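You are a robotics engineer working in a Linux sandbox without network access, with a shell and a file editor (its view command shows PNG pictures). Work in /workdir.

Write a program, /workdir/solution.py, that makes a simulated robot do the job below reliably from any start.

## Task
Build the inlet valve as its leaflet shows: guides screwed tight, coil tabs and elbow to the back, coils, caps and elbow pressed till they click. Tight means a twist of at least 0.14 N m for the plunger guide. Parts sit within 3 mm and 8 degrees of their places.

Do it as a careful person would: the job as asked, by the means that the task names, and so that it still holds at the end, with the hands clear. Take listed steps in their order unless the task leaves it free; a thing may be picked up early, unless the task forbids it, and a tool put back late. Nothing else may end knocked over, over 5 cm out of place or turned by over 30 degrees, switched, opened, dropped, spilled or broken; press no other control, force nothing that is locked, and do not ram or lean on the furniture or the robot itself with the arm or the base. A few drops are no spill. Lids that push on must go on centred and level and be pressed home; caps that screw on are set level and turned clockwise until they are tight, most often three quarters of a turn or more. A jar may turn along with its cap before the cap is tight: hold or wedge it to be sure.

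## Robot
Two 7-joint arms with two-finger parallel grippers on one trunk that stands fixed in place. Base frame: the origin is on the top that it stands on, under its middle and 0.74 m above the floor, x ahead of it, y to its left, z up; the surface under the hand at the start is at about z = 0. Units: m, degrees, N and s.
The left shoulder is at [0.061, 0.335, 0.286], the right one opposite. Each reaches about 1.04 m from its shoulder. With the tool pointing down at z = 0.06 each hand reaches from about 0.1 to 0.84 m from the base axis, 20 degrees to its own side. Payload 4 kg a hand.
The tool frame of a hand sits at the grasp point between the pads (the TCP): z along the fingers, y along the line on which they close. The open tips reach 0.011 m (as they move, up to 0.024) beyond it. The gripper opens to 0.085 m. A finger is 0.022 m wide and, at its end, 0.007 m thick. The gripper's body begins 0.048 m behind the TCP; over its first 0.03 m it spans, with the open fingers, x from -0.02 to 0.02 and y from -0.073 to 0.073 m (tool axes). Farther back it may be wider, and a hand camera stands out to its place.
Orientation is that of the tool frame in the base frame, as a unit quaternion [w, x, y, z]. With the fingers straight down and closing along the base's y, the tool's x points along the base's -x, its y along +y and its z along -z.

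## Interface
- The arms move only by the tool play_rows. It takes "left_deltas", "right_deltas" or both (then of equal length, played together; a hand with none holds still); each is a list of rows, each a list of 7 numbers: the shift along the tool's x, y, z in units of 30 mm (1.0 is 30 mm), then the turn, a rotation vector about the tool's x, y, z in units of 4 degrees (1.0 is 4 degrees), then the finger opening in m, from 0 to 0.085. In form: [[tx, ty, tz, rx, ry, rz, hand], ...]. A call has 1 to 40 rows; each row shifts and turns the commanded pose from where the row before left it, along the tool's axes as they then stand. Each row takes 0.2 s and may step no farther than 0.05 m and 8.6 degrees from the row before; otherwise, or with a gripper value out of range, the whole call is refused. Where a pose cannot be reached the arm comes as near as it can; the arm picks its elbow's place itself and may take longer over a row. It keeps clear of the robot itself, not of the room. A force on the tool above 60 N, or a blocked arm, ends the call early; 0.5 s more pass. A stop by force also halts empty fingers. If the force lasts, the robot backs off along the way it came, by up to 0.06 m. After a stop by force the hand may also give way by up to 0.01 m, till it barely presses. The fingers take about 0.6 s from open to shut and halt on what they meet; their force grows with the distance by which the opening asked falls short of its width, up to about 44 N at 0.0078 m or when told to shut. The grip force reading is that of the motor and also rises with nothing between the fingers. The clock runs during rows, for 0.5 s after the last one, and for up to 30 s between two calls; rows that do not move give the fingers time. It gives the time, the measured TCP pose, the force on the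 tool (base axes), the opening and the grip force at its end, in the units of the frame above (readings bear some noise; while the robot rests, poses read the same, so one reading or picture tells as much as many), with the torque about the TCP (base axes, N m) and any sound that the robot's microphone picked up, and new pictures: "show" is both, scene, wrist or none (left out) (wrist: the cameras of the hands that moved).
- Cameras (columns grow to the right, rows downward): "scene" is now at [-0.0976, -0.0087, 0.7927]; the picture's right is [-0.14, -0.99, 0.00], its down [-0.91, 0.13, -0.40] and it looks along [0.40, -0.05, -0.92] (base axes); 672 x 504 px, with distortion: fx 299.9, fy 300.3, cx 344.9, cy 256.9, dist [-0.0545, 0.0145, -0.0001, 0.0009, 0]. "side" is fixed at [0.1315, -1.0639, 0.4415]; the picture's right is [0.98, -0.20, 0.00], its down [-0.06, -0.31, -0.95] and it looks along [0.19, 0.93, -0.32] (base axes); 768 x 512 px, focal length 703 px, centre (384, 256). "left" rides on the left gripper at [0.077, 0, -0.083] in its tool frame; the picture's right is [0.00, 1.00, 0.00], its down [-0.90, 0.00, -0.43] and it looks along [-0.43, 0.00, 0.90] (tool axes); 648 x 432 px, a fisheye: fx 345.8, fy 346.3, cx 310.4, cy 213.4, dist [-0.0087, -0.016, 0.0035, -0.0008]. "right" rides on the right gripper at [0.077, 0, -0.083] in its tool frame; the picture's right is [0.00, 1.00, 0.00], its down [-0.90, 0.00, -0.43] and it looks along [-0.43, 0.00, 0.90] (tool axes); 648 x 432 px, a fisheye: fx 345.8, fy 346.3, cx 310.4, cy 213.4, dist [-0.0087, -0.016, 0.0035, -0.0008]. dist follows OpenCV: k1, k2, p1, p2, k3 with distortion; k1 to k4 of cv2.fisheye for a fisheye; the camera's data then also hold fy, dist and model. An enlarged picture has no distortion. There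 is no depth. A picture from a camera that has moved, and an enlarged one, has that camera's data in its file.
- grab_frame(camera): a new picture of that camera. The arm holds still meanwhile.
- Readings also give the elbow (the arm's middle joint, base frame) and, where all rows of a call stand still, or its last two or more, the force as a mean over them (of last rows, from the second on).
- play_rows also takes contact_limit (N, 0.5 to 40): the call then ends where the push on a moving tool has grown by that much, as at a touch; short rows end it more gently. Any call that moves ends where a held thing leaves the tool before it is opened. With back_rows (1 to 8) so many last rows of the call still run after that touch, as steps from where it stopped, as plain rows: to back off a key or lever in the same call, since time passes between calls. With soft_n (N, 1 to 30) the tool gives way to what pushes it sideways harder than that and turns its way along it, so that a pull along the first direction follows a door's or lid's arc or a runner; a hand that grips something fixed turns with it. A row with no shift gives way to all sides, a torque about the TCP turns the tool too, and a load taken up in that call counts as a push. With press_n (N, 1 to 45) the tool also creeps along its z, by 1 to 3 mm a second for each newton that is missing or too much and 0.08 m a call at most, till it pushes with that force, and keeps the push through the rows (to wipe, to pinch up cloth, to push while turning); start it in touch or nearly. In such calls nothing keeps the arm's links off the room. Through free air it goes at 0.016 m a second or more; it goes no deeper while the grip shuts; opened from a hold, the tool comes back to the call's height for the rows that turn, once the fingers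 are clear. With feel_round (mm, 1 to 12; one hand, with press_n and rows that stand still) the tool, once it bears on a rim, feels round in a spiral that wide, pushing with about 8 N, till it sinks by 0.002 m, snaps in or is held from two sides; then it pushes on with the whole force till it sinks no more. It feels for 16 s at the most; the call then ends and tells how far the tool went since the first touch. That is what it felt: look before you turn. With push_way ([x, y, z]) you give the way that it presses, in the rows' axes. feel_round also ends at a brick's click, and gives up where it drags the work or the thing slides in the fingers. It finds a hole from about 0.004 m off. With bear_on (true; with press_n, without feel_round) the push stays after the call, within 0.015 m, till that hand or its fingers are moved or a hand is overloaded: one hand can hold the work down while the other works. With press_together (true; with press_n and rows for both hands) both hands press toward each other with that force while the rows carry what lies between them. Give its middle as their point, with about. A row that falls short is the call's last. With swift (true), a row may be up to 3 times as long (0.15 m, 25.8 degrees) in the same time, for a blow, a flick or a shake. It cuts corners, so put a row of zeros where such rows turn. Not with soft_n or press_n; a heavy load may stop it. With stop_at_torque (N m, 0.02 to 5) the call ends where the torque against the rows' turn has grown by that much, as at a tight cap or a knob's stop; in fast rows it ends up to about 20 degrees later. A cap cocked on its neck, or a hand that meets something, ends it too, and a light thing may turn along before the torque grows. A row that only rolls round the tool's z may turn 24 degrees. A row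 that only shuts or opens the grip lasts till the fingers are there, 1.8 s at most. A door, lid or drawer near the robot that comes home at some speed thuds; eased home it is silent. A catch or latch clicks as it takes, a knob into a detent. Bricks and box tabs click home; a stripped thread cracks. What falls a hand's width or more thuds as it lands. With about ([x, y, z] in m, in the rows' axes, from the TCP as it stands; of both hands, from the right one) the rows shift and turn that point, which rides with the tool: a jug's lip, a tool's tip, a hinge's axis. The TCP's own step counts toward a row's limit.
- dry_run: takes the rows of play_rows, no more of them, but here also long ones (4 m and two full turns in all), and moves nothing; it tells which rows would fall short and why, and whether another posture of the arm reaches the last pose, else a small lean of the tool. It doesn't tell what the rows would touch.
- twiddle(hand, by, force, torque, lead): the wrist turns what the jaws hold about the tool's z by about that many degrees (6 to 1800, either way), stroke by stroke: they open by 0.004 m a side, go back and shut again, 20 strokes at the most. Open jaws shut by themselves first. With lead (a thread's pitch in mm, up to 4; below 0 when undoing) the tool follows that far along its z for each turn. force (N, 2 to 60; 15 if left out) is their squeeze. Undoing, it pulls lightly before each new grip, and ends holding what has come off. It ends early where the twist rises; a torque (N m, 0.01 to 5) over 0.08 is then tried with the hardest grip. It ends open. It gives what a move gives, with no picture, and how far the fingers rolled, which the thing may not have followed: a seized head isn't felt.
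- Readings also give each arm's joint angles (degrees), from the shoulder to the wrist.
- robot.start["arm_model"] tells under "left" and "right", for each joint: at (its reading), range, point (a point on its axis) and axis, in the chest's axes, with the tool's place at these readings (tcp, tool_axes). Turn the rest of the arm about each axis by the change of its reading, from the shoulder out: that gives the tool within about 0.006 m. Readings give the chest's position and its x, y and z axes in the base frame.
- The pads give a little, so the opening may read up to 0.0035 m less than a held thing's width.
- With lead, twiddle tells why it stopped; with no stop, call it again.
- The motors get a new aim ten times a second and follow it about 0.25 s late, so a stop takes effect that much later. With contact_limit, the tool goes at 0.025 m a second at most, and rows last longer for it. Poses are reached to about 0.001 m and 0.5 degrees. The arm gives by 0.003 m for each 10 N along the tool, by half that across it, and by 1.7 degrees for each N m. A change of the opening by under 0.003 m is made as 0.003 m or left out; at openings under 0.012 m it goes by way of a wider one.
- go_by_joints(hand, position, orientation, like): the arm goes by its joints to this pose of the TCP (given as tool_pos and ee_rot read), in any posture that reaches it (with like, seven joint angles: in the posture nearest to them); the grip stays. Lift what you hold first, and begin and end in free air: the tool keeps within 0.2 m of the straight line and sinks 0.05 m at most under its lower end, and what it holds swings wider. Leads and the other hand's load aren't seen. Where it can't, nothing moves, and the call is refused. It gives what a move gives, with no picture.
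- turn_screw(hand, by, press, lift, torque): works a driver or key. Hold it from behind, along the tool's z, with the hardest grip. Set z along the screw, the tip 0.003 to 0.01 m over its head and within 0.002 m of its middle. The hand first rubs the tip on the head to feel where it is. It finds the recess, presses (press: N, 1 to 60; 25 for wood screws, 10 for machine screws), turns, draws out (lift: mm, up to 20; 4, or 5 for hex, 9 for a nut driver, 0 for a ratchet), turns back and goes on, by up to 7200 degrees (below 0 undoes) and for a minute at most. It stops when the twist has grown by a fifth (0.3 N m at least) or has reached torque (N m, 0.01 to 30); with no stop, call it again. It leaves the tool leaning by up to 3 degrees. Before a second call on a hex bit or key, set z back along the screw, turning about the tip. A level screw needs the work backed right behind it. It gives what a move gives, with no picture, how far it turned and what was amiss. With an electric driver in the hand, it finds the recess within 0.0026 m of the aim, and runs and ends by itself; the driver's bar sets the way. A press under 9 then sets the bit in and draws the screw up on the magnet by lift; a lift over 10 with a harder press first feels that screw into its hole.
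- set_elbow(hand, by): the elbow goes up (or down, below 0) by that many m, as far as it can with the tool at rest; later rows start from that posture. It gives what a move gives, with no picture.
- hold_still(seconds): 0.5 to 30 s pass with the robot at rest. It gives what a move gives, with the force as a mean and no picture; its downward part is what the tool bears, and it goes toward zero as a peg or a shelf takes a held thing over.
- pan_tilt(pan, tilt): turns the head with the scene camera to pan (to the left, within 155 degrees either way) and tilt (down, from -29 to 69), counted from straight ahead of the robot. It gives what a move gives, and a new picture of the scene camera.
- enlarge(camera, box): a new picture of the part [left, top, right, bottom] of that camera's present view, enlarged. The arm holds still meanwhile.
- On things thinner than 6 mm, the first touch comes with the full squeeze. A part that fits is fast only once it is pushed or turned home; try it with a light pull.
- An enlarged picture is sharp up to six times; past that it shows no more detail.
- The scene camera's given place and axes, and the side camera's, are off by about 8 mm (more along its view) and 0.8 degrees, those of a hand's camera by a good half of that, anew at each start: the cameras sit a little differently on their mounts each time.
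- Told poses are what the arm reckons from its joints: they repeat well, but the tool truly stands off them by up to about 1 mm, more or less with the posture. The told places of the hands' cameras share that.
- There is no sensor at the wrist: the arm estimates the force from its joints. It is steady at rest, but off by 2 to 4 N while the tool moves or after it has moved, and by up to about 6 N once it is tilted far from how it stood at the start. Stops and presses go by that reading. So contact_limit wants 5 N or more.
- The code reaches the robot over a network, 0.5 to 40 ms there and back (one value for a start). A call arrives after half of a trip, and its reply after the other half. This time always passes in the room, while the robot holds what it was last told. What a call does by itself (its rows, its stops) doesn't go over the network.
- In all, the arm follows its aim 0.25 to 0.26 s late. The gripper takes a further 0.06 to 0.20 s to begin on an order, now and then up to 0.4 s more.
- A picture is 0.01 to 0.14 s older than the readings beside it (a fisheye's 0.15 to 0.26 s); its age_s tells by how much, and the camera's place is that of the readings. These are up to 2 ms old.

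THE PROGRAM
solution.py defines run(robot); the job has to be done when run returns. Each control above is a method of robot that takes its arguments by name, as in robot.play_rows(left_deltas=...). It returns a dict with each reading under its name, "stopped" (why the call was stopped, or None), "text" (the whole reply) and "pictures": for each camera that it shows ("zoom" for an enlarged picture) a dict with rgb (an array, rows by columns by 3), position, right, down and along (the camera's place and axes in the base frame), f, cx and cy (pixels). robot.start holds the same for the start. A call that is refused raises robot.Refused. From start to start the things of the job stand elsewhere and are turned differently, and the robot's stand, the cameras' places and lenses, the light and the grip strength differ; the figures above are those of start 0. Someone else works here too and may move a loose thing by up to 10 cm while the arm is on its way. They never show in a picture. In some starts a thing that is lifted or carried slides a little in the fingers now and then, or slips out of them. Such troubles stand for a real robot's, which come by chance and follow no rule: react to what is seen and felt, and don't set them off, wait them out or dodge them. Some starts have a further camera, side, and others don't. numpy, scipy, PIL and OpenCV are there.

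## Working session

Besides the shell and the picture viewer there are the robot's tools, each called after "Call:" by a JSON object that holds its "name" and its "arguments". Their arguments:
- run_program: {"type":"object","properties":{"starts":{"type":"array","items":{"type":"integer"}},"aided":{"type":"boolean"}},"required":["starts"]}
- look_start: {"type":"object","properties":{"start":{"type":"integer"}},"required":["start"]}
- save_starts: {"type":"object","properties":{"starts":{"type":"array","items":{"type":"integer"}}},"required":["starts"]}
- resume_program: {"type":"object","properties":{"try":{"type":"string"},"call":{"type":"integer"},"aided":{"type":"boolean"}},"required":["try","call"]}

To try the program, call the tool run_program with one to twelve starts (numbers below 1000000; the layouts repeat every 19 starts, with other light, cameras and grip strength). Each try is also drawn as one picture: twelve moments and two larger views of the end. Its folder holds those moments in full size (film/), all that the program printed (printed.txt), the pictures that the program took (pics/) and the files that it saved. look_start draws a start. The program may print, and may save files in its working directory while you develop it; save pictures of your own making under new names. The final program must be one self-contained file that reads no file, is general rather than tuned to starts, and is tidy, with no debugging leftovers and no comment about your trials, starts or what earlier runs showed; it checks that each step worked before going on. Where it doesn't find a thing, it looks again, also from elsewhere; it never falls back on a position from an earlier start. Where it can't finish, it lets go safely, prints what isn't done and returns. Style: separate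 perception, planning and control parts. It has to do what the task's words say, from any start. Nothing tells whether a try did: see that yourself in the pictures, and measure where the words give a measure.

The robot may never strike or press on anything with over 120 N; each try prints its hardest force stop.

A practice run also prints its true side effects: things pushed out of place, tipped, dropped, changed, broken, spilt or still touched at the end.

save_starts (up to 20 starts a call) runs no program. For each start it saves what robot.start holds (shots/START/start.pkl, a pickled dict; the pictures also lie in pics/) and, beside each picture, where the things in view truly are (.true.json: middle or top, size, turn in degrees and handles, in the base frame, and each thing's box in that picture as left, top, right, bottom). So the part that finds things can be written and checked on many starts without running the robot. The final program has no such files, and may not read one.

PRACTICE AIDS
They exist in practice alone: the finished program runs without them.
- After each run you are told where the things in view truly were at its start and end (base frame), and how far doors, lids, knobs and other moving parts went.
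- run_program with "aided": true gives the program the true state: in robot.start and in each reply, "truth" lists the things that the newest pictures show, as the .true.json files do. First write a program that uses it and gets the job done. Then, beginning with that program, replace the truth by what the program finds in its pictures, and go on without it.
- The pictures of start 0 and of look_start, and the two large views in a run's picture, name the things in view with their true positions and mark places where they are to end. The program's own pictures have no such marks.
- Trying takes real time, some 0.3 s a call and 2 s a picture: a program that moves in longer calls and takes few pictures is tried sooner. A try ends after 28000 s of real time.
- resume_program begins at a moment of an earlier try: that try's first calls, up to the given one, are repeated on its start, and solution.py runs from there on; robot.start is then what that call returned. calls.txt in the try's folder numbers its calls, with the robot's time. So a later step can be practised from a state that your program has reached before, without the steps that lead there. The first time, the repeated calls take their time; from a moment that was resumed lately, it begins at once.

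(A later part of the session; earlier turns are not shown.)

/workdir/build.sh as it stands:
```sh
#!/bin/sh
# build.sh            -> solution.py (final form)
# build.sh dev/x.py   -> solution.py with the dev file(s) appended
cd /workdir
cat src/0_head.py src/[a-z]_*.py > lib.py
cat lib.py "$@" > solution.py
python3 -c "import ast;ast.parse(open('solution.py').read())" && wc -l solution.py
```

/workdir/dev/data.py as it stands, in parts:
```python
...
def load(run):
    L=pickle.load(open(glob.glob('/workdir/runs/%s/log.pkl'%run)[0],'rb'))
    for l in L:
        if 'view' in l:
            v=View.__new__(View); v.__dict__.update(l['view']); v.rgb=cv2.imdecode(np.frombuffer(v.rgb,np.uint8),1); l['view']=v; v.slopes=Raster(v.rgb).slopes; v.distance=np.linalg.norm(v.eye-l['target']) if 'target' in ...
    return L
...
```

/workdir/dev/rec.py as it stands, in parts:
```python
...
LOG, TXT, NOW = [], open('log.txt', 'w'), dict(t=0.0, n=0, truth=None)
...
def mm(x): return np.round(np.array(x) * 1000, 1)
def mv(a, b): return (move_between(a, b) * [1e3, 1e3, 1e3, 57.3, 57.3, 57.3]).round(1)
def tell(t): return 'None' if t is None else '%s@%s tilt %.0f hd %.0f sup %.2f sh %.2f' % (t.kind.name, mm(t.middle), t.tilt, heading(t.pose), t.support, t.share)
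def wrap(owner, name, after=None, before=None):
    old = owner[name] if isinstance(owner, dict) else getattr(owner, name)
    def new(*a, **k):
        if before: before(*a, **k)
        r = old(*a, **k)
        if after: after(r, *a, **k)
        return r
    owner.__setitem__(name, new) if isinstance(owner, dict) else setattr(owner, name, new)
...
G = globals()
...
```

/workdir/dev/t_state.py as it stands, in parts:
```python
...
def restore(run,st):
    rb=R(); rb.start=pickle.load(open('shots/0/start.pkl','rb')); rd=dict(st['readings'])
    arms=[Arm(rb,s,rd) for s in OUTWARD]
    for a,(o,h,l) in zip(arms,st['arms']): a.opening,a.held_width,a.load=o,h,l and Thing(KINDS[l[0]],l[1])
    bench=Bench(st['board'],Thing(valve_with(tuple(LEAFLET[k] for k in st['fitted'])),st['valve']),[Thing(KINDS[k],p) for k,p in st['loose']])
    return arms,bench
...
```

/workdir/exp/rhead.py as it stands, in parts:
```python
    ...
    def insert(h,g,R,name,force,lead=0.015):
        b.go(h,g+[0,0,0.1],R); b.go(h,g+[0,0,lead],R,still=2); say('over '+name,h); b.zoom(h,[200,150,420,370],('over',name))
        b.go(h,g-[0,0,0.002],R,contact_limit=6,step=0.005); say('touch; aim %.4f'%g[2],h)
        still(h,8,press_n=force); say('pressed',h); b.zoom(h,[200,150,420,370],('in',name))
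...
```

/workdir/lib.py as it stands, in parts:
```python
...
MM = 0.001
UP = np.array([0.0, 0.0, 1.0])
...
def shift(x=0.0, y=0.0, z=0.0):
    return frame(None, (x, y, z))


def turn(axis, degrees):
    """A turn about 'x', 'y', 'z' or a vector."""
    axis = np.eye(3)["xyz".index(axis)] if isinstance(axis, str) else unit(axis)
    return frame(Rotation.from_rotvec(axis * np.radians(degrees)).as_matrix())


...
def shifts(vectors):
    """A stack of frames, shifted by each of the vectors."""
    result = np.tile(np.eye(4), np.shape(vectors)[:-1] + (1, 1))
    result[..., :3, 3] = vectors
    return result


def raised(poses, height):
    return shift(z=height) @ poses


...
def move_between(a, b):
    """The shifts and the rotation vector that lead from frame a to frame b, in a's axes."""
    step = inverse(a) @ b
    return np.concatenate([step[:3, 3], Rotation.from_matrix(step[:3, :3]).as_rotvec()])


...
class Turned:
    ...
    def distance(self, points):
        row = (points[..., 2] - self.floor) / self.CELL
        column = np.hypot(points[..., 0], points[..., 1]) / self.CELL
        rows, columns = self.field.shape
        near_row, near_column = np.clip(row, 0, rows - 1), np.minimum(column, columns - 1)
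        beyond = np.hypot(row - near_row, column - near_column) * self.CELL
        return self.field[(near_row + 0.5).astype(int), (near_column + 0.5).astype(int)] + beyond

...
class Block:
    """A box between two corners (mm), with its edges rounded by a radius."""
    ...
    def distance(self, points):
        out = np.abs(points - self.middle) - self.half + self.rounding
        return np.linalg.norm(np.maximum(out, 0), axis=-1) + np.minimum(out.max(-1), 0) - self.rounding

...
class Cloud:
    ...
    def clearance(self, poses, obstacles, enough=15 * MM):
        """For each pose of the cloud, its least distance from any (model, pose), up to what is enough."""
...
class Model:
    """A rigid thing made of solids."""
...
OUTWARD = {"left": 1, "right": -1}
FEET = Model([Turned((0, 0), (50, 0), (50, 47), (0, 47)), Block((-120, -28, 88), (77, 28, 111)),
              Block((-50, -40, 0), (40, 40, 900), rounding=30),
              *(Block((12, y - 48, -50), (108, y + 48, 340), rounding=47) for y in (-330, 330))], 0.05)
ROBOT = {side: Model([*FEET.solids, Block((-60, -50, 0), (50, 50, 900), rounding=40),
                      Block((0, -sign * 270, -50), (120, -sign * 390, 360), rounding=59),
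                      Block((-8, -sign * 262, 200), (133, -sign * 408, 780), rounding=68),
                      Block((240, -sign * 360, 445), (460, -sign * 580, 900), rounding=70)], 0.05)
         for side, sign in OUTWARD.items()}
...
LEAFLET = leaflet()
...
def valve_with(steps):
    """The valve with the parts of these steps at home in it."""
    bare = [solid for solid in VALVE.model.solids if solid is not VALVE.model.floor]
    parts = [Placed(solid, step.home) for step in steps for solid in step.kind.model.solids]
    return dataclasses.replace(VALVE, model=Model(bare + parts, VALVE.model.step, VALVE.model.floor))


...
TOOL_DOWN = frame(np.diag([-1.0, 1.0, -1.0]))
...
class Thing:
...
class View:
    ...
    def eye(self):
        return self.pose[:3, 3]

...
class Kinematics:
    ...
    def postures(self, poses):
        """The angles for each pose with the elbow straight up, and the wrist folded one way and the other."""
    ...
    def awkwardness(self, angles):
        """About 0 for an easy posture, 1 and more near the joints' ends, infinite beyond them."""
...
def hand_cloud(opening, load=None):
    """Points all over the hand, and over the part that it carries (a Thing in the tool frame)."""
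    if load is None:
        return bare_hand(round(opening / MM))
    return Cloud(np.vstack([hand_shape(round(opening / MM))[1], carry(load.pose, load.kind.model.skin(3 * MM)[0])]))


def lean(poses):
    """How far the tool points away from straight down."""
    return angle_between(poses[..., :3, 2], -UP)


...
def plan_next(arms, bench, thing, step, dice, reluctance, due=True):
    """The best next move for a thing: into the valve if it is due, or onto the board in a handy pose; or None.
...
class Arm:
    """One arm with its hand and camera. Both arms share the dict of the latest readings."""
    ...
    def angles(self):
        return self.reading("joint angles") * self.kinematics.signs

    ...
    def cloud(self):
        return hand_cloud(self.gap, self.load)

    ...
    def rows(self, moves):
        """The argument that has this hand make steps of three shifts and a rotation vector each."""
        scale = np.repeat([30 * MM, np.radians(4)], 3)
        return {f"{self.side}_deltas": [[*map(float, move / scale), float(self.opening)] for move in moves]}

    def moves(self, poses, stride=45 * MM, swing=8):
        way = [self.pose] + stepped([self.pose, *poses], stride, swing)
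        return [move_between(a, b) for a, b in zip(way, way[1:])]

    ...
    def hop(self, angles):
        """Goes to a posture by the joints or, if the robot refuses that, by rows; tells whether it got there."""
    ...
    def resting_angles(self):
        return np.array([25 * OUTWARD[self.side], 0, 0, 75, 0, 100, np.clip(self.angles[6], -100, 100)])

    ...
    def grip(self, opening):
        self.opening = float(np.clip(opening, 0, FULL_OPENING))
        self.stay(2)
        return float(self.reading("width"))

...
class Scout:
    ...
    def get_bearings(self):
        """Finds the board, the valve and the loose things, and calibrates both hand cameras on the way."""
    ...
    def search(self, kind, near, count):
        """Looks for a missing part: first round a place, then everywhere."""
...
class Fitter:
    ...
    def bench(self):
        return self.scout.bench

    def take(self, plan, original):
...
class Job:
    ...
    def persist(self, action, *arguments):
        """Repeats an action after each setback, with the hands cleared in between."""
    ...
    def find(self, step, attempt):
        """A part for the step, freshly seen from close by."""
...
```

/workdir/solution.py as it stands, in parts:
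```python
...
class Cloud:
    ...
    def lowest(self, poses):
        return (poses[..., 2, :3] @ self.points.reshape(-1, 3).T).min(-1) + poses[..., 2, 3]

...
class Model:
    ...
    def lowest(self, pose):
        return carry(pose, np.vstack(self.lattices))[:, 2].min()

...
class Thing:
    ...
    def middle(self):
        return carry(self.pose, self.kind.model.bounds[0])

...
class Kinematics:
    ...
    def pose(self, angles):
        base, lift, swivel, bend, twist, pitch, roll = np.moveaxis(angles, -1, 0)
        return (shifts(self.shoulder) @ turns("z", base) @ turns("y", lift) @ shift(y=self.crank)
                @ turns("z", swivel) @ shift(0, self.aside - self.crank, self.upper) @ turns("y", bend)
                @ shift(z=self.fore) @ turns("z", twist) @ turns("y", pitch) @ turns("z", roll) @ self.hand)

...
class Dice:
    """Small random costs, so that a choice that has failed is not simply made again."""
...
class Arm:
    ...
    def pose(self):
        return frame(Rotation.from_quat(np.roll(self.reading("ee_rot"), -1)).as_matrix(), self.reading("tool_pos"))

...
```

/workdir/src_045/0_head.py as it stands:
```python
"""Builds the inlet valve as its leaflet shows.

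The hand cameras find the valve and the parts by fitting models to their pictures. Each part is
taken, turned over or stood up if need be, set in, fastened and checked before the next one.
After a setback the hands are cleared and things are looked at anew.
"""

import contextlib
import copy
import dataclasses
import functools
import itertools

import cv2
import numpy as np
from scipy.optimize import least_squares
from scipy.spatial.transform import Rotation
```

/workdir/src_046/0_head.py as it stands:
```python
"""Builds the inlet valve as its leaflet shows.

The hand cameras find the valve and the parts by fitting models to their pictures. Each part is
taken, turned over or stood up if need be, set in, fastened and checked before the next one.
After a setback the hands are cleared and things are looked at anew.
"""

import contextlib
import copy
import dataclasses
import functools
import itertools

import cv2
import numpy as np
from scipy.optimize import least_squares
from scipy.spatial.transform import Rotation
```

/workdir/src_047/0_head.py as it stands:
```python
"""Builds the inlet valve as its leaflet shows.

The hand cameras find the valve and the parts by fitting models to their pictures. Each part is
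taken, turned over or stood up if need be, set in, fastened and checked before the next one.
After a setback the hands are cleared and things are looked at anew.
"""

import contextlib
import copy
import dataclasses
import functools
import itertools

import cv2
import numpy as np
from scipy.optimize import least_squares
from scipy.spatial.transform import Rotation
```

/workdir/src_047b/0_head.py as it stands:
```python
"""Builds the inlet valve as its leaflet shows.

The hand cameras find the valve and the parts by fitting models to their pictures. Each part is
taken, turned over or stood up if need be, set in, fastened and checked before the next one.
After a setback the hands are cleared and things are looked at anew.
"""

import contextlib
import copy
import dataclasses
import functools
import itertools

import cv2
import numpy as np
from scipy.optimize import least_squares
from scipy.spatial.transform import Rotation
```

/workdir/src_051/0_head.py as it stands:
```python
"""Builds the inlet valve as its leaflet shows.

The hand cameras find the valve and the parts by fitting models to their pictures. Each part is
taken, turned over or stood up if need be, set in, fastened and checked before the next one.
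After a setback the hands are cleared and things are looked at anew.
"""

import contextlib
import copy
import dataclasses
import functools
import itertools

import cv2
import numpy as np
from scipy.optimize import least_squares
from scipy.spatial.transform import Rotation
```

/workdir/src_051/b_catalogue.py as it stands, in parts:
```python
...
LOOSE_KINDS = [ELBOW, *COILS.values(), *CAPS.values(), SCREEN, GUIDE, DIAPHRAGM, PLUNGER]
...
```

View /workdir/runs/051_start387/film.png

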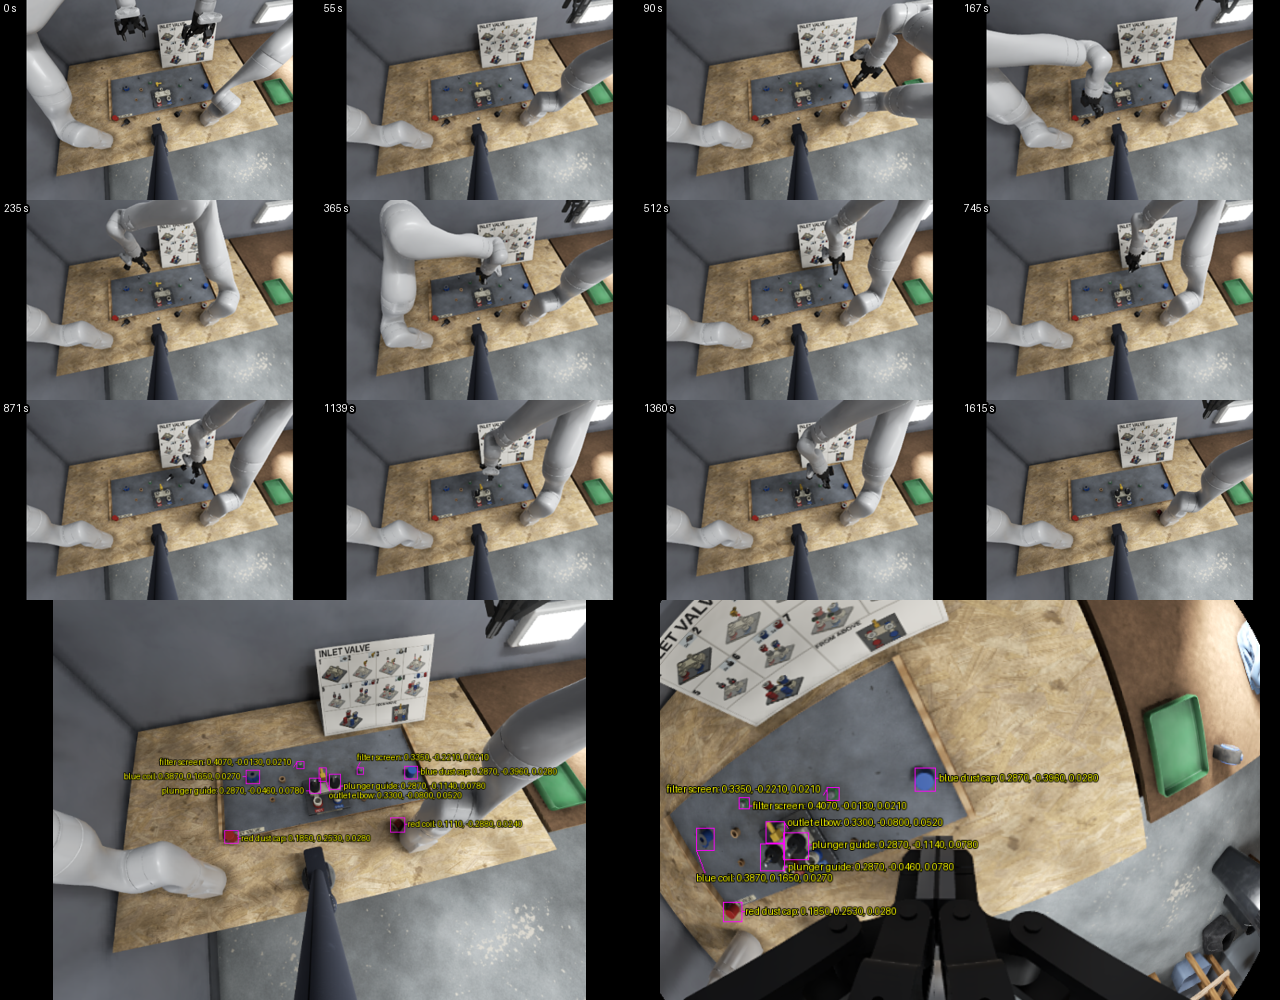

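```bash
cd /workdir && cat > dev/x_coil.py <<'E'


# ---- why the arm falls short at the coil ----
old_travel = Arm.travel
def travel2(arm, bench, goal, *onward):
    try: return old_travel(arm, bench, goal, *onward)
    except Setback as e:
        if 'does not reach' in str(e):
            print('  SHORT', arm.side, 'goal', mm(goal[:3, 3]), 'x', goal[:3, 0].round(2), 'z', goal[:3, 2].round(2), 'off', mv(goal, arm.pose), 'J', arm.angles.round(), 'want', arm.kinematics.postures(goal).round().tolist(), 'open', mm(arm.opening), 'foot', mm(arm.cloud.clearance(goal[None], [(FEET, np.eye(4))], .1)))
            print('  TEXT', arm.readings['text'][:420].replace('\n', ' | '))
            print('  DRY', arm.robot.dry_run(**arm.rows(arm.moves([goal], 10 * MM, 4)))['text'][:400])
        raise
Arm.travel = travel2
def on_sb(e, m):
    if NOW.get('coil'): print('  sb:', m[:330])
wrap(Setback, '__init__', before=on_sb)
def only_coil(job):
    sc = job.scout; NOW['job'] = job
    G['Scout'].wanting = lambda self, kind: 0
    job.persist(lambda attempt: sc.get_bearings())
    step = LEAFLET[7]; NOW['coil'] = True
    sc.bench.loose = [t for t in sc.bench.loose if t.kind not in [s.kind for s in LEAFLET[:7]]]
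    print([tell(t) for t in sc.bench.loose])
    if not any(t.kind is step.kind for t in sc.bench.loose): sc.bench.loose.append(Thing(step.kind, shift(.152, -.342) @ turn('z', -49)))
    sc.bench.valve.kind = valve_with(tuple(LEAFLET[:7]))
    def go(attempt):
        thing = job.find(step, attempt); print(tell(thing))
        plan = plan_next(sc.arms, sc.bench, thing, step, sc.dice, 2)
        tool = thing.pose @ plan.grip
        print('PLAN', plan.arm.side, 'cost %.1f lean %.0f' % (plan.cost, lean(tool)), mm(tool[:3, 3]), tool[:3, 0].round(2), tool[:3, 2].round(2), 'open', mm(plan.opening), 'foot', mm(hand_cloud(plan.opening).clearance(tool[None], [(FEET, np.eye(4))], .1)))
        job.fitter.take(plan, thing); print('TAKEN')
    Job.ATTEMPTS = 2
    job.persist(go)
Job.run = only_coil
Job.finish = lambda job: None
E
sh build.sh dev/rec.py dev/x_coil.py
```

```text
2833 solution.py
```

Call:
{"name": "run_program", "arguments": {"starts": [387,368], "aided": true}}

```text
start 387: the program ran to its end; ended at 158 s after 83 calls; force stops 0; side effects: valve coil is still touched; picture: runs/052_start387/film.png
truly, at the start (base frame, m): valve diaphragm middle [0.13, -0.019, 0.008], turned -164.0 degrees; steel plunger middle [0.222, -0.263, 0.026], turned -127.0 degrees; filter screen middle [0.407, -0.013, 0.021], turned -130.0 degrees; valve diaphragm middle [0.372, -0.312, 0.019], turned 12.0 degrees; steel plunger middle [0.462, 0.063, 0.026], turned -178.0 degrees; filter screen middle [0.335, -0.221, 0.021], turned -47.0 degrees; plunger guide middle [0.142, 0.199, 0.014], turned -152.0 degrees; red coil middle [0.152, -0.342, 0.016], turned -139.0 degrees; red dust cap middle [0.185, 0.253, 0.028], turned -115.0 degrees; plunger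 guide middle [0.138, -0.16, 0.014], turned -109.0 degrees; blue coil middle [0.386, 0.165, 0.027], turned 41.0 degrees; blue dust cap middle [0.287, -0.396, 0.028], turned 113.0 degrees; outlet elbow middle [0.376, -0.071, 0.02], turned -106.0 degrees; valve leaflet middle [0.621, -0.342, 0.133], turned -91.0 degrees; valve job board middle [0.341, -0.08, 0.017], turned -90.0 degrees; valve body middle [0.271, -0.08, 0.034], turned -90.0 degrees
truly, at the end (base frame, m): valve diaphragm middle [0.13, -0.019, 0.008], turned -164.0 degrees; steel plunger middle [0.222, -0.263, 0.026], turned -127.0 degrees; filter screen middle [0.407, -0.013, 0.021], turned -130.0 degrees; valve diaphragm middle [0.372, -0.312, 0.019], turned 12.0 degrees; steel plunger middle [0.462, 0.063, 0.026], turned -178.0 degrees; filter screen middle [0.335, -0.221, 0.021], turned -47.0 degrees; plunger guide middle [0.142, 0.199, 0.014], turned -152.0 degrees; red coil middle [0.153, -0.342, 0.042], turned -130.0 degrees; red dust cap middle [0.185, 0.253, 0.028], turned -115.0 degrees; plunger guide middle [0.138, -0.16, 0.014], turned -109.0 degrees; blue coil middle [0.386, 0.165, 0.027], turned 41.0 degrees; blue dust cap middle [0.287, -0.396, 0.028], turned 113.0 degrees; outlet elbow middle [0.376, -0.071, 0.02], turned -106.0 degrees; valve body middle [0.271, -0.08, 0.034], turned -90.0 degrees; valve job board middle [0.341, -0.08, 0.017], turned -90.0 degrees
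['red coil@[ 151.5 -343.1   16. ] tilt 0 hd -50 sup 0.66 sh 0.54', 'blue coil@[387.2 164.3  27. ] tilt 0 hd 131 sup 0.61 sh 0.55', 'blue cap@[ 288.1 -397.5   27.5] tilt 0 hd 0 sup 0.64 sh 0.66', 'red cap@[184.6 254.8  27.5] tilt 0 hd -0 sup 0.61 sh 0.70', 'screen@[ 337.4 -222.1   21. ] tilt 0 hd -0 sup 0.62 sh 0.46', 'screen@[407.4 -13.9  21. ] tilt 0 hd 0 sup 0.58 sh 0.46']
red coil@[ 152.  -342.4   16. ] tilt 0 hd -48 sup 0.72 sh 0.53
PLAN right cost 7.6 lean 40 [ 151.1 -345.1   33.8] [ 0.34 -0.69 -0.64] [-0.29  0.58 -0.77] open 48.0 foot [4.]
  sb: go_by_joints was refused: it found no way there; nothing moved
  sb: the right arm does not reach its goal
  SHORT right goal [ 151.1 -345.1   63.1] x [ 0.34 -0.69 -0.64] z [-0.29  0.58 -0.77] off [-19.5  -1.4 -31.2  -2.9   1.   -3.9] J [-39.  30.  -6. 139.  15.  50.  -1.] want [[-47.0, 39.0, -0.0, 141.0, 16.0, 40.0, 0.0], [-47.0, 39.0, -0.0, 141.0, -164.0, -40.0, -180.0]] open 48.0 foot [4.]
  TEXT t: 119.5 | left_tool_pos: [0.3597, 0.4685, 0.4796] | left_ee_rot: [-0.034, 0.9, -0.434, 0.027] | left_ft_force: [-1.2, 0.2, -0.3] | left_wrist_torque: [-0.05, -0.11, 0.06] | left_width: 0.0853 | left_grasp_force: 0.1 | left_joint angles: [8.5, -1.1, 32.9, 75.9, 0.7, 100.0, 76.0] | left_elbow: [0.0567, 0.3371, 0.7071] | right_tool_pos: [0.1546, -0.3491, 0.0996] | right_ee_rot: [-0.165, 0.822, -0.461, -0.29] | right_ft_force: [-1.2, 1.1, 1.
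  DRY right hand would fall short: row 1, 2, 3, 4 (row 1: the arm would meet the robot's body; short by 0.009 m and 1.0 degrees; no clear posture reaches the last pose from here)
Setback: the right arm does not reach its goal.
red coil@[ 152.2 -342.6   16. ] tilt 0 hd -49 sup 0.62 sh 0.51
PLAN left cost 12.9 lean 20 [ 150.5 -337.8   37.9] [ 0.89 -0.3  -0.34] [-0.32  0.11 -0.94] open 48.0 foot [16.5]
TAKEN

start 368: the program ran to its end; ended at 120 s after 64 calls; force stops 0; side effects: valve coil is still touched; picture: runs/052_start368/film.png
truly, at the start (base frame, m): valve diaphragm middle [0.13, -0.019, 0.008], turned -164.0 degrees; steel plunger middle [0.222, -0.263, 0.026], turned -127.0 degrees; filter screen middle [0.407, -0.013, 0.021], turned -130.0 degrees; valve diaphragm middle [0.372, -0.312, 0.019], turned 12.0 degrees; steel plunger middle [0.462, 0.063, 0.026], turned -178.0 degrees; filter screen middle [0.335, -0.221, 0.021], turned -47.0 degrees; plunger guide middle [0.142, 0.199, 0.014], turned -152.0 degrees; red coil middle [0.152, -0.342, 0.016], turned -139.0 degrees; red dust cap middle [0.185, 0.253, 0.028], turned -115.0 degrees; plunger guide middle [0.138, -0.16, 0.014], turned -109.0 degrees; blue coil middle [0.386, 0.165, 0.027], turned 41.0 degrees; blue dust cap middle [0.287, -0.396, 0.028], turned 113.0 degrees; outlet elbow middle [0.376, -0.071, 0.02], turned -106.0 degrees; valve leaflet middle [0.621, -0.342, 0.133], turned -91.0 degrees; valve job board middle [0.341, -0.08, 0.017], turned -90.0 degrees; valve body middle [0.271, -0.08, 0.034], turned -90.0 degrees
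truly, at the end (base frame, m): valve diaphragm middle [0.13, -0.019, 0.008], turned -164.0 degrees; steel plunger middle [0.222, -0.263, 0.026], turned -127.0 degrees; filter screen middle [0.407, -0.013, 0.021], turned -130.0 degrees; valve diaphragm middle [0.372, -0.312, 0.019], turned 12.0 degrees; steel plunger middle [0.462, 0.063, 0.026], turned -178.0 degrees; filter screen middle [0.335, -0.221, 0.021], turned -47.0 degrees; plunger guide middle [0.142, 0.199, 0.014], turned -152.0 degrees; red coil middle [0.152, -0.342, 0.041], turned -140.0 degrees; red dust cap middle [0.185, 0.253, 0.028], turned -115.0 degrees; plunger guide middle [0.138, -0.16, 0.014], turned -109.0 degrees; blue coil middle [0.386, 0.165, 0.027], turned 41.0 degrees; blue dust cap middle [0.287, -0.396, 0.028], turned 113.0 degrees; outlet elbow middle [0.376, -0.071, 0.02], turned -106.0 degrees; valve body middle [0.271, -0.08, 0.034], turned -90.0 degrees; valve job board middle [0.341, -0.08, 0.017], turned -90.0 degrees
['blue coil@[386.6 163.2  27. ] tilt 0 hd 132 sup 0.65 sh 0.58', 'blue cap@[ 288.  -396.3   27.5] tilt 0 hd 0 sup 0.65 sh 0.69', 'red coil@[ 151.4 -342.4   16. ] tilt 0 hd -50 sup 0.66 sh 0.52', 'red cap@[186.3 253.3  27.5] tilt 0 hd -0 sup 0.61 sh 0.70', 'screen@[407.8 -15.   21. ] tilt 0 hd 0 sup 0.62 sh 0.48', 'screen@[ 335.7 -221.6   21. ] tilt 0 hd -0 sup 0.54 sh 0.44']
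red coil@[ 151.9 -342.8   16. ] tilt 0 hd -46 sup 0.46 sh 0.52
PLAN right cost 9.1 lean 40 [ 153.3 -344.3   37.4] [ 0.53 -0.55 -0.64] [-0.44  0.46 -0.77] open 48.0 foot [11.]
TAKEN
```

```bash
cd /workdir && sh build.sh
```

```text
2718 solution.py
```

```bash
cd /workdir && grep -n "FEET\|ROBOT" src/*.py | cut -c1-170; cat > dev/x_margin.py <<'E'


def run(robot):
    rd = dict(robot.start); arms = [Arm(robot, s, rd) for s in OUTWARD]
    for arm in arms: arm.hop(arm.resting_angles())
    for arm in arms:
        K = arm.kinematics; arm.grip(0.048); s = OUTWARD[arm.side]; foot = np.array([.06, .33 * s, 0])
        for az, hd in ((0, 0), (-10, -45), (10, 45), (-45, -45), (45, 45), (-75, -60), (-20, 0), (20, 0)):
            way = turn('z', az * s)[:3, 0]
            t = shifts(foot + .125 * way + .10 * UP) @ turn('z', hd * s) @ turn('y', 40) @ TOOL_DOWN
            A = K.postures(t); a = A[K.awkwardness(A).argmin()]
            if not arm.hop(a): print(arm.side, az, hd, 'no hop'); arm.hop(arm.resting_angles()); continue
            out = []
            for z in (0, -.06):
                start = raised(t, z); poses = [start] + [shifts(-way * 1.5 * MM * i) @ start for i in range(1, 38)]
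                way_poses = [arm.pose] + poses
                txt = robot.dry_run(**arm.rows([move_between(p, q) for p, q in zip(way_poses, way_poses[1:])]))['text']
                import re
                m = re.search(r'\(row (\d+): ([^;]*)', txt)
                gaps = arm.cloud.clearance(np.array(poses), [(FEET, np.eye(4))], .1) * 1e3
                out.append('start %.0f: ' % gaps[0] + ('gap %.1f %s' % (gaps[int(m.group(1)) - 1], m.group(2)[-22:]) if m else 'free to %.0f' % gaps[-1]))
            print(arm.side, az, hd, out)
        arm.hop(arm.resting_angles())
E
sh build.sh dev/x_margin.py
```

```text
src/b_catalogue.py:153:FEET = Model([Turned((0, 0), (50, 0), (50, 47), (0, 47)), Block((-120, -28, 88), (77, 28, 111)),
src/b_catalogue.py:156:ROBOT = {side: Model([*FEET.solids, Block((-60, -50, 0), (50, 50, 900), rounding=40),
src/b_world.py:110:        return [*self.fixtures, (ROBOT[side], np.eye(4)), *(thing.body for thing in self.things)]
src/d_studying.py:10:    for body in (*view.blinds, *bench.fixtures, (FEET, np.eye(4)), *(thing.body for thing in bench.fixed)):
src/f_planning.py:97:                and keeps_clear(cloud, poses, [(ROBOT[arm.side], np.eye(4))], -leeway)):
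2741 solution.py
```

Call:
{"name": "run_program", "arguments": {"starts": [368], "aided": true}}

```text
start 368: the program ran to its end; ended at 203 s after 54 calls; force stops 0; side effects: none; picture: runs/053_start368/film.png
truly, at the start (base frame, m): valve diaphragm middle [0.13, -0.019, 0.008], turned -164.0 degrees; steel plunger middle [0.222, -0.263, 0.026], turned -127.0 degrees; filter screen middle [0.407, -0.013, 0.021], turned -130.0 degrees; valve diaphragm middle [0.372, -0.312, 0.019], turned 12.0 degrees; steel plunger middle [0.462, 0.063, 0.026], turned -178.0 degrees; filter screen middle [0.335, -0.221, 0.021], turned -47.0 degrees; plunger guide middle [0.142, 0.199, 0.014], turned -152.0 degrees; red coil middle [0.152, -0.342, 0.016], turned -139.0 degrees; red dust cap middle [0.185, 0.253, 0.028], turned -115.0 degrees; plunger guide middle [0.138, -0.16, 0.014], turned -109.0 degrees; blue coil middle [0.386, 0.165, 0.027], turned 41.0 degrees; blue dust cap middle [0.287, -0.396, 0.028], turned 113.0 degrees; outlet elbow middle [0.376, -0.071, 0.02], turned -106.0 degrees; valve leaflet middle [0.621, -0.342, 0.133], turned -91.0 degrees; valve job board middle [0.341, -0.08, 0.017], turned -90.0 degrees; valve body middle [0.271, -0.08, 0.034], turned -90.0 degrees
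truly, at the end (base frame, m): valve diaphragm middle [0.13, -0.019, 0.008], turned -164.0 degrees; steel plunger middle [0.222, -0.263, 0.026], turned -127.0 degrees; filter screen middle [0.407, -0.013, 0.021], turned -130.0 degrees; valve diaphragm middle [0.372, -0.312, 0.019], turned 12.0 degrees; steel plunger middle [0.462, 0.063, 0.026], turned -178.0 degrees; filter screen middle [0.335, -0.221, 0.021], turned -47.0 degrees; plunger guide middle [0.142, 0.199, 0.014], turned -152.0 degrees; red coil middle [0.152, -0.342, 0.016], turned -139.0 degrees; red dust cap middle [0.185, 0.253, 0.028], turned -115.0 degrees; plunger guide middle [0.138, -0.16, 0.014], turned -109.0 degrees; blue coil middle [0.386, 0.165, 0.027], turned 41.0 degrees; blue dust cap middle [0.287, -0.396, 0.028], turned 113.0 degrees; outlet elbow middle [0.376, -0.071, 0.02], turned -106.0 degrees
left 0 0 ['start 54: free to -1', 'start 54: free to -1']
left -10 -45 ['start 42: free to -12', "start 42: gap 0.7  meet the robot's body"]
left 10 45 ['start 42: free to -12', "start 42: gap 5.0  meet the robot's body"]
left -45 -45 ['start 54: free to -2', 'start 54: free to -2']
left 45 45 ['start 54: free to -2', 'start 54: free to -2']
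left -75 -60 ['start 50: free to -4', "start 50: gap -1.2  meet the robot's body"]
left -20 0 ['start 48: free to -5', "start 48: gap 5.3  meet the robot's body"]
left 20 0 ['start 48: free to -5', "start 48: gap 6.7  meet the robot's body"]
right 0 0 ['start 54: free to -1', 'start 54: free to -1']
right -10 -45 ['start 42: free to -12', "start 42: gap 2.1  meet the robot's body"]
right 10 45 ['start 42: free to -12', "start 42: gap 5.0  meet the robot's body"]
right -45 -45 ['start 54: free to -2', 'start 54: free to -2']
right 45 45 ['start 54: free to -2', 'start 54: free to -2']
right -75 -60 ['start 50: free to -4', "start 50: gap -2.6  meet the robot's body"]
right -20 0 ['start 48: free to -5', "start 48: gap 5.3  meet the robot's body"]
right 20 0 ['start 48: free to -5', "start 48: gap 6.7  meet the robot's body"]
```

```bash
cd /workdir && sh build.sh
```

```text
2718 solution.py
```

```bash
cd /workdir && python3 - <<'E'
def sub(f,a,b):
    s=open(f).read(); assert s.count(a)==1,(f,a,s.count(a)); open(f,'w').write(s.replace(a,b))
sub('src/b_catalogue.py','''ROBOT = {side: Model([*FEET.solids, Block((-60, -50, 0), (50, 50, 900), rounding=40),
''','''ROBOT = {side: Model([*FEET.solids, Block((-60, -50, 0), (50, 50, 900), rounding=40),
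                      Block((4, sign * 274, -60), (116, sign * 386, 140), rounding=55),
''')
E
sh build.sh; grep -n "^class Block" -A22 src/a_geometry.py; python3 - <<'E'
import sys; sys.path.insert(0,'/workdir')
from lib import *
for s,y in (('right',-.33),('left',.33)):
    print(s,[round(1e3*float(ROBOT[s].distance(np.array([[.13,y,z]]))[0]-FEET.distance(np.array([[.13,y,z]]))[0]),1) for z in (.005,.04,.08,.1,.12,.2)])
E
sed -i 's/job.fitter.take(plan, thing); print(.TAKEN.)/job.fitter.take(plan, thing); print("TAKEN"); job.fitter.put_down(plan); print("PUT")/' dev/x_coil.py; sh build.sh dev/rec.py dev/x_coil.py
```

```text
2719 solution.py
205:class Block:
206-    """A box between two corners (mm), with its edges rounded by a radius."""
207-
208-    def __init__(self, low, high, paint="plain", rounding=0.0):
209-        low, high = np.array(low, float) * MM, np.array(high, float) * MM
210-        self.middle, self.half = (low + high) / 2, np.abs(high - low) / 2
211-        self.paint, self.rounding = paint, rounding * MM
212-
213-    def distance(self, points):
214-        out = np.abs(points - self.middle) - self.half + self.rounding
215-        return np.linalg.norm(np.maximum(out, 0), axis=-1) + np.minimum(out.max(-1), 0) - self.rounding
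216-
217-    def lines(self, eye, step):
218-        points, directions = [np.zeros((0, 3))], [np.zeros((0, 3))]
219-        core = self.half - self.rounding
220-        for axis, first, second in itertools.product(range(3), (-1, 1), (-1, 1)):
221-            direction, corner = np.eye(3)[axis], np.roll((0, first, second), axis)
222-            anchor = self.middle + corner * core
223-            bulge = unit(np.cross(direction, eye - anchor))
224-            bulge *= 1 if bulge @ corner > 0 else -1
225-            if np.any(bulge * corner < 0):
226-                if self.rounding > 1 * MM:
227-                    continue
right [-8.0, -8.0, -8.0, -6.4, 0.0, 0.0]
left [-8.0, -8.0, -8.0, -6.4, 0.0, 0.0]
2834 solution.py
```

Call:
{"name": "run_program", "arguments": {"starts": [387,368], "aided": true}}

```text
start 387: the program ran to its end; ended at 142 s after 76 calls; force stops 0; side effects: none; picture: runs/054_start387/film.png
truly, at the start (base frame, m): valve diaphragm middle [0.13, -0.019, 0.008], turned -164.0 degrees; steel plunger middle [0.222, -0.263, 0.026], turned -127.0 degrees; filter screen middle [0.407, -0.013, 0.021], turned -130.0 degrees; valve diaphragm middle [0.372, -0.312, 0.019], turned 12.0 degrees; steel plunger middle [0.462, 0.063, 0.026], turned -178.0 degrees; filter screen middle [0.335, -0.221, 0.021], turned -47.0 degrees; plunger guide middle [0.142, 0.199, 0.014], turned -152.0 degrees; red coil middle [0.152, -0.342, 0.016], turned -139.0 degrees; red dust cap middle [0.185, 0.253, 0.028], turned -115.0 degrees; plunger guide middle [0.138, -0.16, 0.014], turned -109.0 degrees; blue coil middle [0.386, 0.165, 0.027], turned 41.0 degrees; blue dust cap middle [0.287, -0.396, 0.028], turned 113.0 degrees;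 outlet elbow middle [0.376, -0.071, 0.02], turned -106.0 degrees; valve leaflet middle [0.621, -0.342, 0.133], turned -91.0 degrees; valve job board middle [0.341, -0.08, 0.017], turned -90.0 degrees; valve body middle [0.271, -0.08, 0.034], turned -90.0 degrees
truly, at the end (base frame, m): valve diaphragm middle [0.13, -0.019, 0.008], turned -164.0 degrees; steel plunger middle [0.223, -0.245, 0.015], turned 178.0 degrees; filter screen middle [0.407, -0.013, 0.021], turned -130.0 degrees; valve diaphragm middle [0.372, -0.312, 0.019], turned 13.0 degrees; steel plunger middle [0.462, 0.063, 0.026], turned -178.0 degrees; filter screen middle [0.335, -0.221, 0.021], turned -47.0 degrees; plunger guide middle [0.142, 0.199, 0.014], turned -152.0 degrees; red coil middle [0.221, -0.299, 0.027], turned -130.0 degrees; red dust cap middle [0.185, 0.253, 0.028], turned -115.0 degrees; plunger guide middle [0.138, -0.16, 0.014], turned -109.0 degrees; blue coil middle [0.386, 0.165, 0.027], turned 41.0 degrees; blue dust cap middle [0.287, -0.396, 0.028], turned 113.0 degrees; outlet elbow middle [0.376, -0.071, 0.02], turned -106.0 degrees; valve body middle [0.271, -0.08, 0.034], turned -90.0 degrees; valve job board middle [0.341, -0.08, 0.017], turned -90.0 degrees; valve leaflet middle [0.621, -0.342, 0.133], turned -91.0 degrees
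['red coil@[ 151.6 -343.6   16. ] tilt 0 hd -49 sup 0.68 sh 0.54', 'blue coil@[386.7 164.9  27. ] tilt 0 hd 131 sup 0.60 sh 0.57', 'blue cap@[ 288.7 -396.8   27.5] tilt 0 hd 0 sup 0.65 sh 0.66', 'red cap@[184.7 253.4  27.5] tilt 0 hd -0 sup 0.61 sh 0.70', 'screen@[ 337. -222.   21.] tilt 0 hd -0 sup 0.64 sh 0.45', 'screen@[407.4 -13.3  21. ] tilt 0 hd 0 sup 0.57 sh 0.46']
red coil@[ 152.1 -343.2   16. ] tilt 0 hd -49 sup 0.58 sh 0.52
PLAN right cost 4.9 lean 40 [ 153.5 -341.6   28.7] [ 0.64 -0.43 -0.64] [-0.53  0.36 -0.77] open 48.0 foot [14.9]
TAKEN
PUT

start 368: the program ran to its end; ended at 192 s after 100 calls; force stops 0; side effects: none; picture: runs/054_start368/film.png
truly, at the start (base frame, m): valve diaphragm middle [0.13, -0.019, 0.008], turned -164.0 degrees; steel plunger middle [0.222, -0.263, 0.026], turned -127.0 degrees; filter screen middle [0.407, -0.013, 0.021], turned -130.0 degrees; valve diaphragm middle [0.372, -0.312, 0.019], turned 12.0 degrees; steel plunger middle [0.462, 0.063, 0.026], turned -178.0 degrees; filter screen middle [0.335, -0.221, 0.021], turned -47.0 degrees; plunger guide middle [0.142, 0.199, 0.014], turned -152.0 degrees; red coil middle [0.152, -0.342, 0.016], turned -139.0 degrees; red dust cap middle [0.185, 0.253, 0.028], turned -115.0 degrees; plunger guide middle [0.138, -0.16, 0.014], turned -109.0 degrees; blue coil middle [0.386, 0.165, 0.027], turned 41.0 degrees; blue dust cap middle [0.287, -0.396, 0.028], turned 113.0 degrees; outlet elbow middle [0.376, -0.071, 0.02], turned -106.0 degrees; valve leaflet middle [0.621, -0.342, 0.133], turned -91.0 degrees; valve job board middle [0.341, -0.08, 0.017], turned -90.0 degrees; valve body middle [0.271, -0.08, 0.034], turned -90.0 degrees
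truly, at the end (base frame, m): valve diaphragm middle [0.13, -0.019, 0.008], turned -164.0 degrees; steel plunger middle [0.222, -0.263, 0.026], turned -127.0 degrees; filter screen middle [0.407, -0.013, 0.021], turned -130.0 degrees; valve diaphragm middle [0.372, -0.312, 0.019], turned 13.0 degrees; steel plunger middle [0.462, 0.063, 0.026], turned -178.0 degrees; filter screen middle [0.335, -0.221, 0.021], turned -47.0 degrees; plunger guide middle [0.142, 0.199, 0.014], turned -152.0 degrees; red coil middle [0.218, -0.299, 0.027], turned -78.0 degrees; red dust cap middle [0.185, 0.253, 0.028], turned -115.0 degrees; plunger guide middle [0.138, -0.16, 0.014], turned -109.0 degrees; blue coil middle [0.386, 0.165, 0.027], turned 41.0 degrees; blue dust cap middle [0.287, -0.396, 0.028], turned 113.0 degrees; outlet elbow middle [0.376, -0.071, 0.02], turned -106.0 degrees; valve body middle [0.271, -0.08, 0.034], turned -90.0 degrees; valve job board middle [0.341, -0.08, 0.017], turned -90.0 degrees; valve leaflet middle [0.621, -0.342, 0.133], turned -91.0 degrees
['red coil@[ 152.5 -344.    16. ] tilt 0 hd -49 sup 0.66 sh 0.55', 'blue coil@[386.1 163.4  27. ] tilt 0 hd 131 sup 0.64 sh 0.57', 'blue cap@[ 288.2 -396.6   27.5] tilt 0 hd 0 sup 0.65 sh 0.69', 'red cap@[184.5 255.1  27.5] tilt 0 hd -0 sup 0.62 sh 0.68', 'screen@[407.1 -14.3  21. ] tilt 0 hd 0 sup 0.64 sh 0.47', 'screen@[ 335.9 -221.7   21. ] tilt 0 hd -0 sup 0.54 sh 0.44']
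red coil@[ 151.4 -342.3   16. ] tilt 0 hd -48 sup 0.53 sh 0.53
PLAN right cost 9.6 lean 40 [ 152.8 -343.9   37.4] [ 0.51 -0.57 -0.64] [-0.43  0.48 -0.77] open 48.0 foot [9.9]
  sb: go_by_joints was refused: it found no way there; nothing moved
  sb: the right arm does not reach its goal
  SHORT right goal [ 152.8 -343.9   63.1] x [ 0.51 -0.57 -0.64] z [-0.43  0.48 -0.77] off [-19.    0.3 -23.3   0.    0.2  -0.3] J [-34.  32.  -3. 138.  12.  50.   0.] want [[-36.0, 39.0, -0.0, 139.0, 11.0, 43.0, 1.0], [-36.0, 39.0, -0.0, 139.0, -169.0, -43.0, -179.0]] open 48.0 foot [9.9]
  TEXT t: 114.7 | left_tool_pos: [0.3605, 0.4686, 0.4796] | left_ee_rot: [-0.033, 0.9, -0.434, 0.028] | left_ft_force: [1.0, 0.8, 0.3] | left_wrist_torque: [-0.14, 0.27, -0.06] | left_width: 0.0852 | left_grasp_force: 0.0 | left_joint angles: [-10.3, -0.4, 14.7, 75.3, 0.0, 100.0, 76.5] | left_elbow: [0.0582, 0.3349, 0.7071] | right_tool_pos: [0.1529, -0.3444, 0.0932] | right_ee_rot: [-0.139, 0.861, -0.379, -0.311] | right_ft_force: [-1.0, -0.7, 
  DRY right hand would fall short: row 1, 2, 3, 4 (row 1: the arm would meet the robot's body; short by 0.005 m and 0.0 degrees; no clear posture reaches the last pose from here; it does with the tool turned by [-13.0, -1.0, 7.0] degrees about the base axes)
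Setback: the right arm does not reach its goal.
red coil@[ 151.6 -342.2   16. ] tilt 0 hd -48 sup 0.49 sh 0.52
PLAN left cost 12.9 lean 20 [ 149.8 -337.4   37.9] [ 0.89 -0.29 -0.34] [-0.33  0.11 -0.94] open 48.0 foot [15.9]
TAKEN
  sb: go_by_joints was refused: it found no way there; nothing moved
PUT
```

```bash
cd /workdir && sh build.sh
```

```text
2719 solution.py
```

```bash
cd /workdir && python3 - <<'E'
def sub(f,a,b):
    s=open(f).read(); assert s.count(a)==1,(f,a,s.count(a)); open(f,'w').write(s.replace(a,b))
sub('src/b_catalogue.py','Block((4, sign * 274, -60), (116, sign * 386, 140), rounding=55),','Block((0, sign * 270, -60), (120, sign * 390, 145), rounding=59),')
E
sh build.sh; cat > dev/t_feet.py <<'E'
import sys; sys.path.insert(0,'dev')
from t_state import *
import glob, re
st=pickle.load(open('runs/041_start318/states.pkl','rb'))[3]
arms,bench=restore(None,st)
for a in arms: a.readings[a.side+'_joint angles']=a.resting_angles()*a.kinematics.signs
arms[0].parked=True
cap=[k for k in LOOSE_KINDS if k.name=='blue cap'][0]
CASES=[(7,-.08,.152,-.3425,-49,(.288,-.3965)),(7,-.03,.150,-.317,189,(.299,-.361))]
i,Y,x,y,hd,cp=CASES[int(sys.argv[1])]
bench.board=shift(0.341-bench.board[0,3],Y-bench.board[1,3])@bench.board
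bench.valve=Thing(valve_with(tuple(LEAFLET[:i])),shift(0.271-bench.valve.pose[0,3],Y-bench.valve.pose[1,3])@bench.valve.pose)
step=LEAFLET[i]; K=step.kind
for seed in range(6):
    rng=np.random.default_rng(seed)
    p=shift(*(np.array([x,y])+rng.normal(size=2)*.0007))@turn('z',hd+rng.normal()*1.5); p=raised(p,-K.model.lowest(p)); t=Thing(K,p)
    p=shifts((np.array([x,y,0])-t.middle)*(1,1,0)+np.r_[rng.normal(size=2)*.0007,0])@p; t=Thing(K,p)
    c=shift(*(np.array(cp)+rng.normal(size=2)*.001)); c=raised(c,.028-Thing(cap,c).middle[2])
    bench.loose=[t,Thing(cap,c)]
    pl=plan_next(arms,bench,t,step,Dice(),2)
    if pl is None: print(sys.argv[1],seed,'NONE'); continue
    tool=pl.thing.pose@pl.grip
    print(sys.argv[1],seed,pl.arm.side,'cost %.1f lean %.0f'%(pl.cost,lean(tool)),tool[:3,2].round(2),(tool[:3,3]*1e3).round(),'open %.0f foot %.1f'%(pl.opening*1e3,1e3*hand_cloud(pl.opening).clearance(tool[None],[(FEET,np.eye(4))],.1)[0]),flush=True)
E
(timeout 60 python3 dev/t_feet.py 0 > /tmp/a.txt 2>&1 &  timeout 60 python3 dev/t_feet.py 1 > /tmp/b.txt 2>&1; wait); cat /tmp/a.txt /tmp/b.txt; sed -n 151,162p src/b_catalogue.py; md5sum solution.py
```

```text
2719 solution.py
0 0 left cost 12.2 lean 20 [-0.33  0.11 -0.94] [ 150. -338.   38.] open 48 foot 16.5
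0 1 left cost 12.2 lean 20 [-0.32  0.11 -0.94] [ 149. -337.   38.] open 48 foot 15.2
0 2 right cost 4.6 lean 40 [-0.53  0.37 -0.77] [ 153. -341.   34.] open 48 foot 13.9
0 3 left cost 12.2 lean 20 [-0.32  0.11 -0.94] [ 150. -338.   38.] open 48 foot 15.9
0 4 right cost 10.7 lean 40 [-0.44  0.47 -0.77] [ 154. -345.   37.] open 38 foot 13.4
0 5 left cost 12.2 lean 20 [-0.32  0.11 -0.94] [ 151. -337.   38.] open 48 foot 16.1
1 0 right cost 3.1 lean 40 [-0.63 -0.11 -0.77] [ 166. -315.   29.] open 48 foot 39.2
1 1 right cost 3.1 lean 40 [-0.63 -0.11 -0.77] [ 165. -314.   29.] open 48 foot 39.0
1 2 right cost 3.1 lean 40 [-0.64 -0.09 -0.77] [ 164. -313.   29.] open 48 foot 38.5
1 3 right cost 3.1 lean 40 [-0.63 -0.11 -0.77] [ 165. -315.   29.] open 48 foot 39.0
1 4 right cost 3.0 lean 40 [-0.63 -0.13 -0.77] [ 166. -315.   29.] open 48 foot 38.6
1 5 right cost 3.0 lean 40 [-0.64 -0.1  -0.77] [ 166. -314.   29.] open 48 foot 40.5
# What each arm has to keep off, in the base frame: the head's pole, both arms' feet, the other arm at rest.
OUTWARD = {"left": 1, "right": -1}
FEET = Model([Turned((0, 0), (50, 0), (50, 47), (0, 47)), Block((-120, -28, 88), (77, 28, 111)),
              Block((-50, -40, 0), (40, 40, 900), rounding=30),
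              *(Block((12, y - 48, -50), (108, y + 48, 340), rounding=47) for y in (-330, 330))], 0.05)
ROBOT = {side: Model([*FEET.solids, Block((-60, -50, 0), (50, 50, 900), rounding=40),
                      Block((0, sign * 270, -60), (120, sign * 390, 145), rounding=59),
                      Block((0, -sign * 270, -50), (120, -sign * 390, 360), rounding=59),
                      Block((-8, -sign * 262, 200), (133, -sign * 408, 780), rounding=68),
                      Block((240, -sign * 360, 445), (460, -sign * 580, 900), rounding=70)], 0.05)
         for side, sign in OUTWARD.items()}

26dec65363108b42761bd3894e70e2d3  solution.py
```

```bash
cd /workdir && python3 - <<'E'
def sub(f,a,b):
    s=open(f).read(); assert s.count(a)==1,(f,a,s.count(a)); open(f,'w').write(s.replace(a,b))
sub('src/b_catalogue.py',"""# What each arm has to keep off, in the base frame: the head's pole, both arms' feet, the other arm at rest.
""","""# What each arm has to keep off, in the base frame: the head's pole, both arms' feet, the other arm at rest.
# ROBOT adds the margins that the robot's own controller keeps round them.
""")
E
sh build.sh && cp -r src src_055 && md5sum solution.py && awk 'length>120' solution.py | wc -l; tail -8 solution.py
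```

```text
2720 solution.py
767f0db5579b0d3d6fb2d94e6105ccc1  solution.py
0
def run(robot):
    job = Job(robot)
    try:
        job.run()
    except Setback as setback:
        print(f"Giving up: {setback}.")
    finally:
        job.finish()
```

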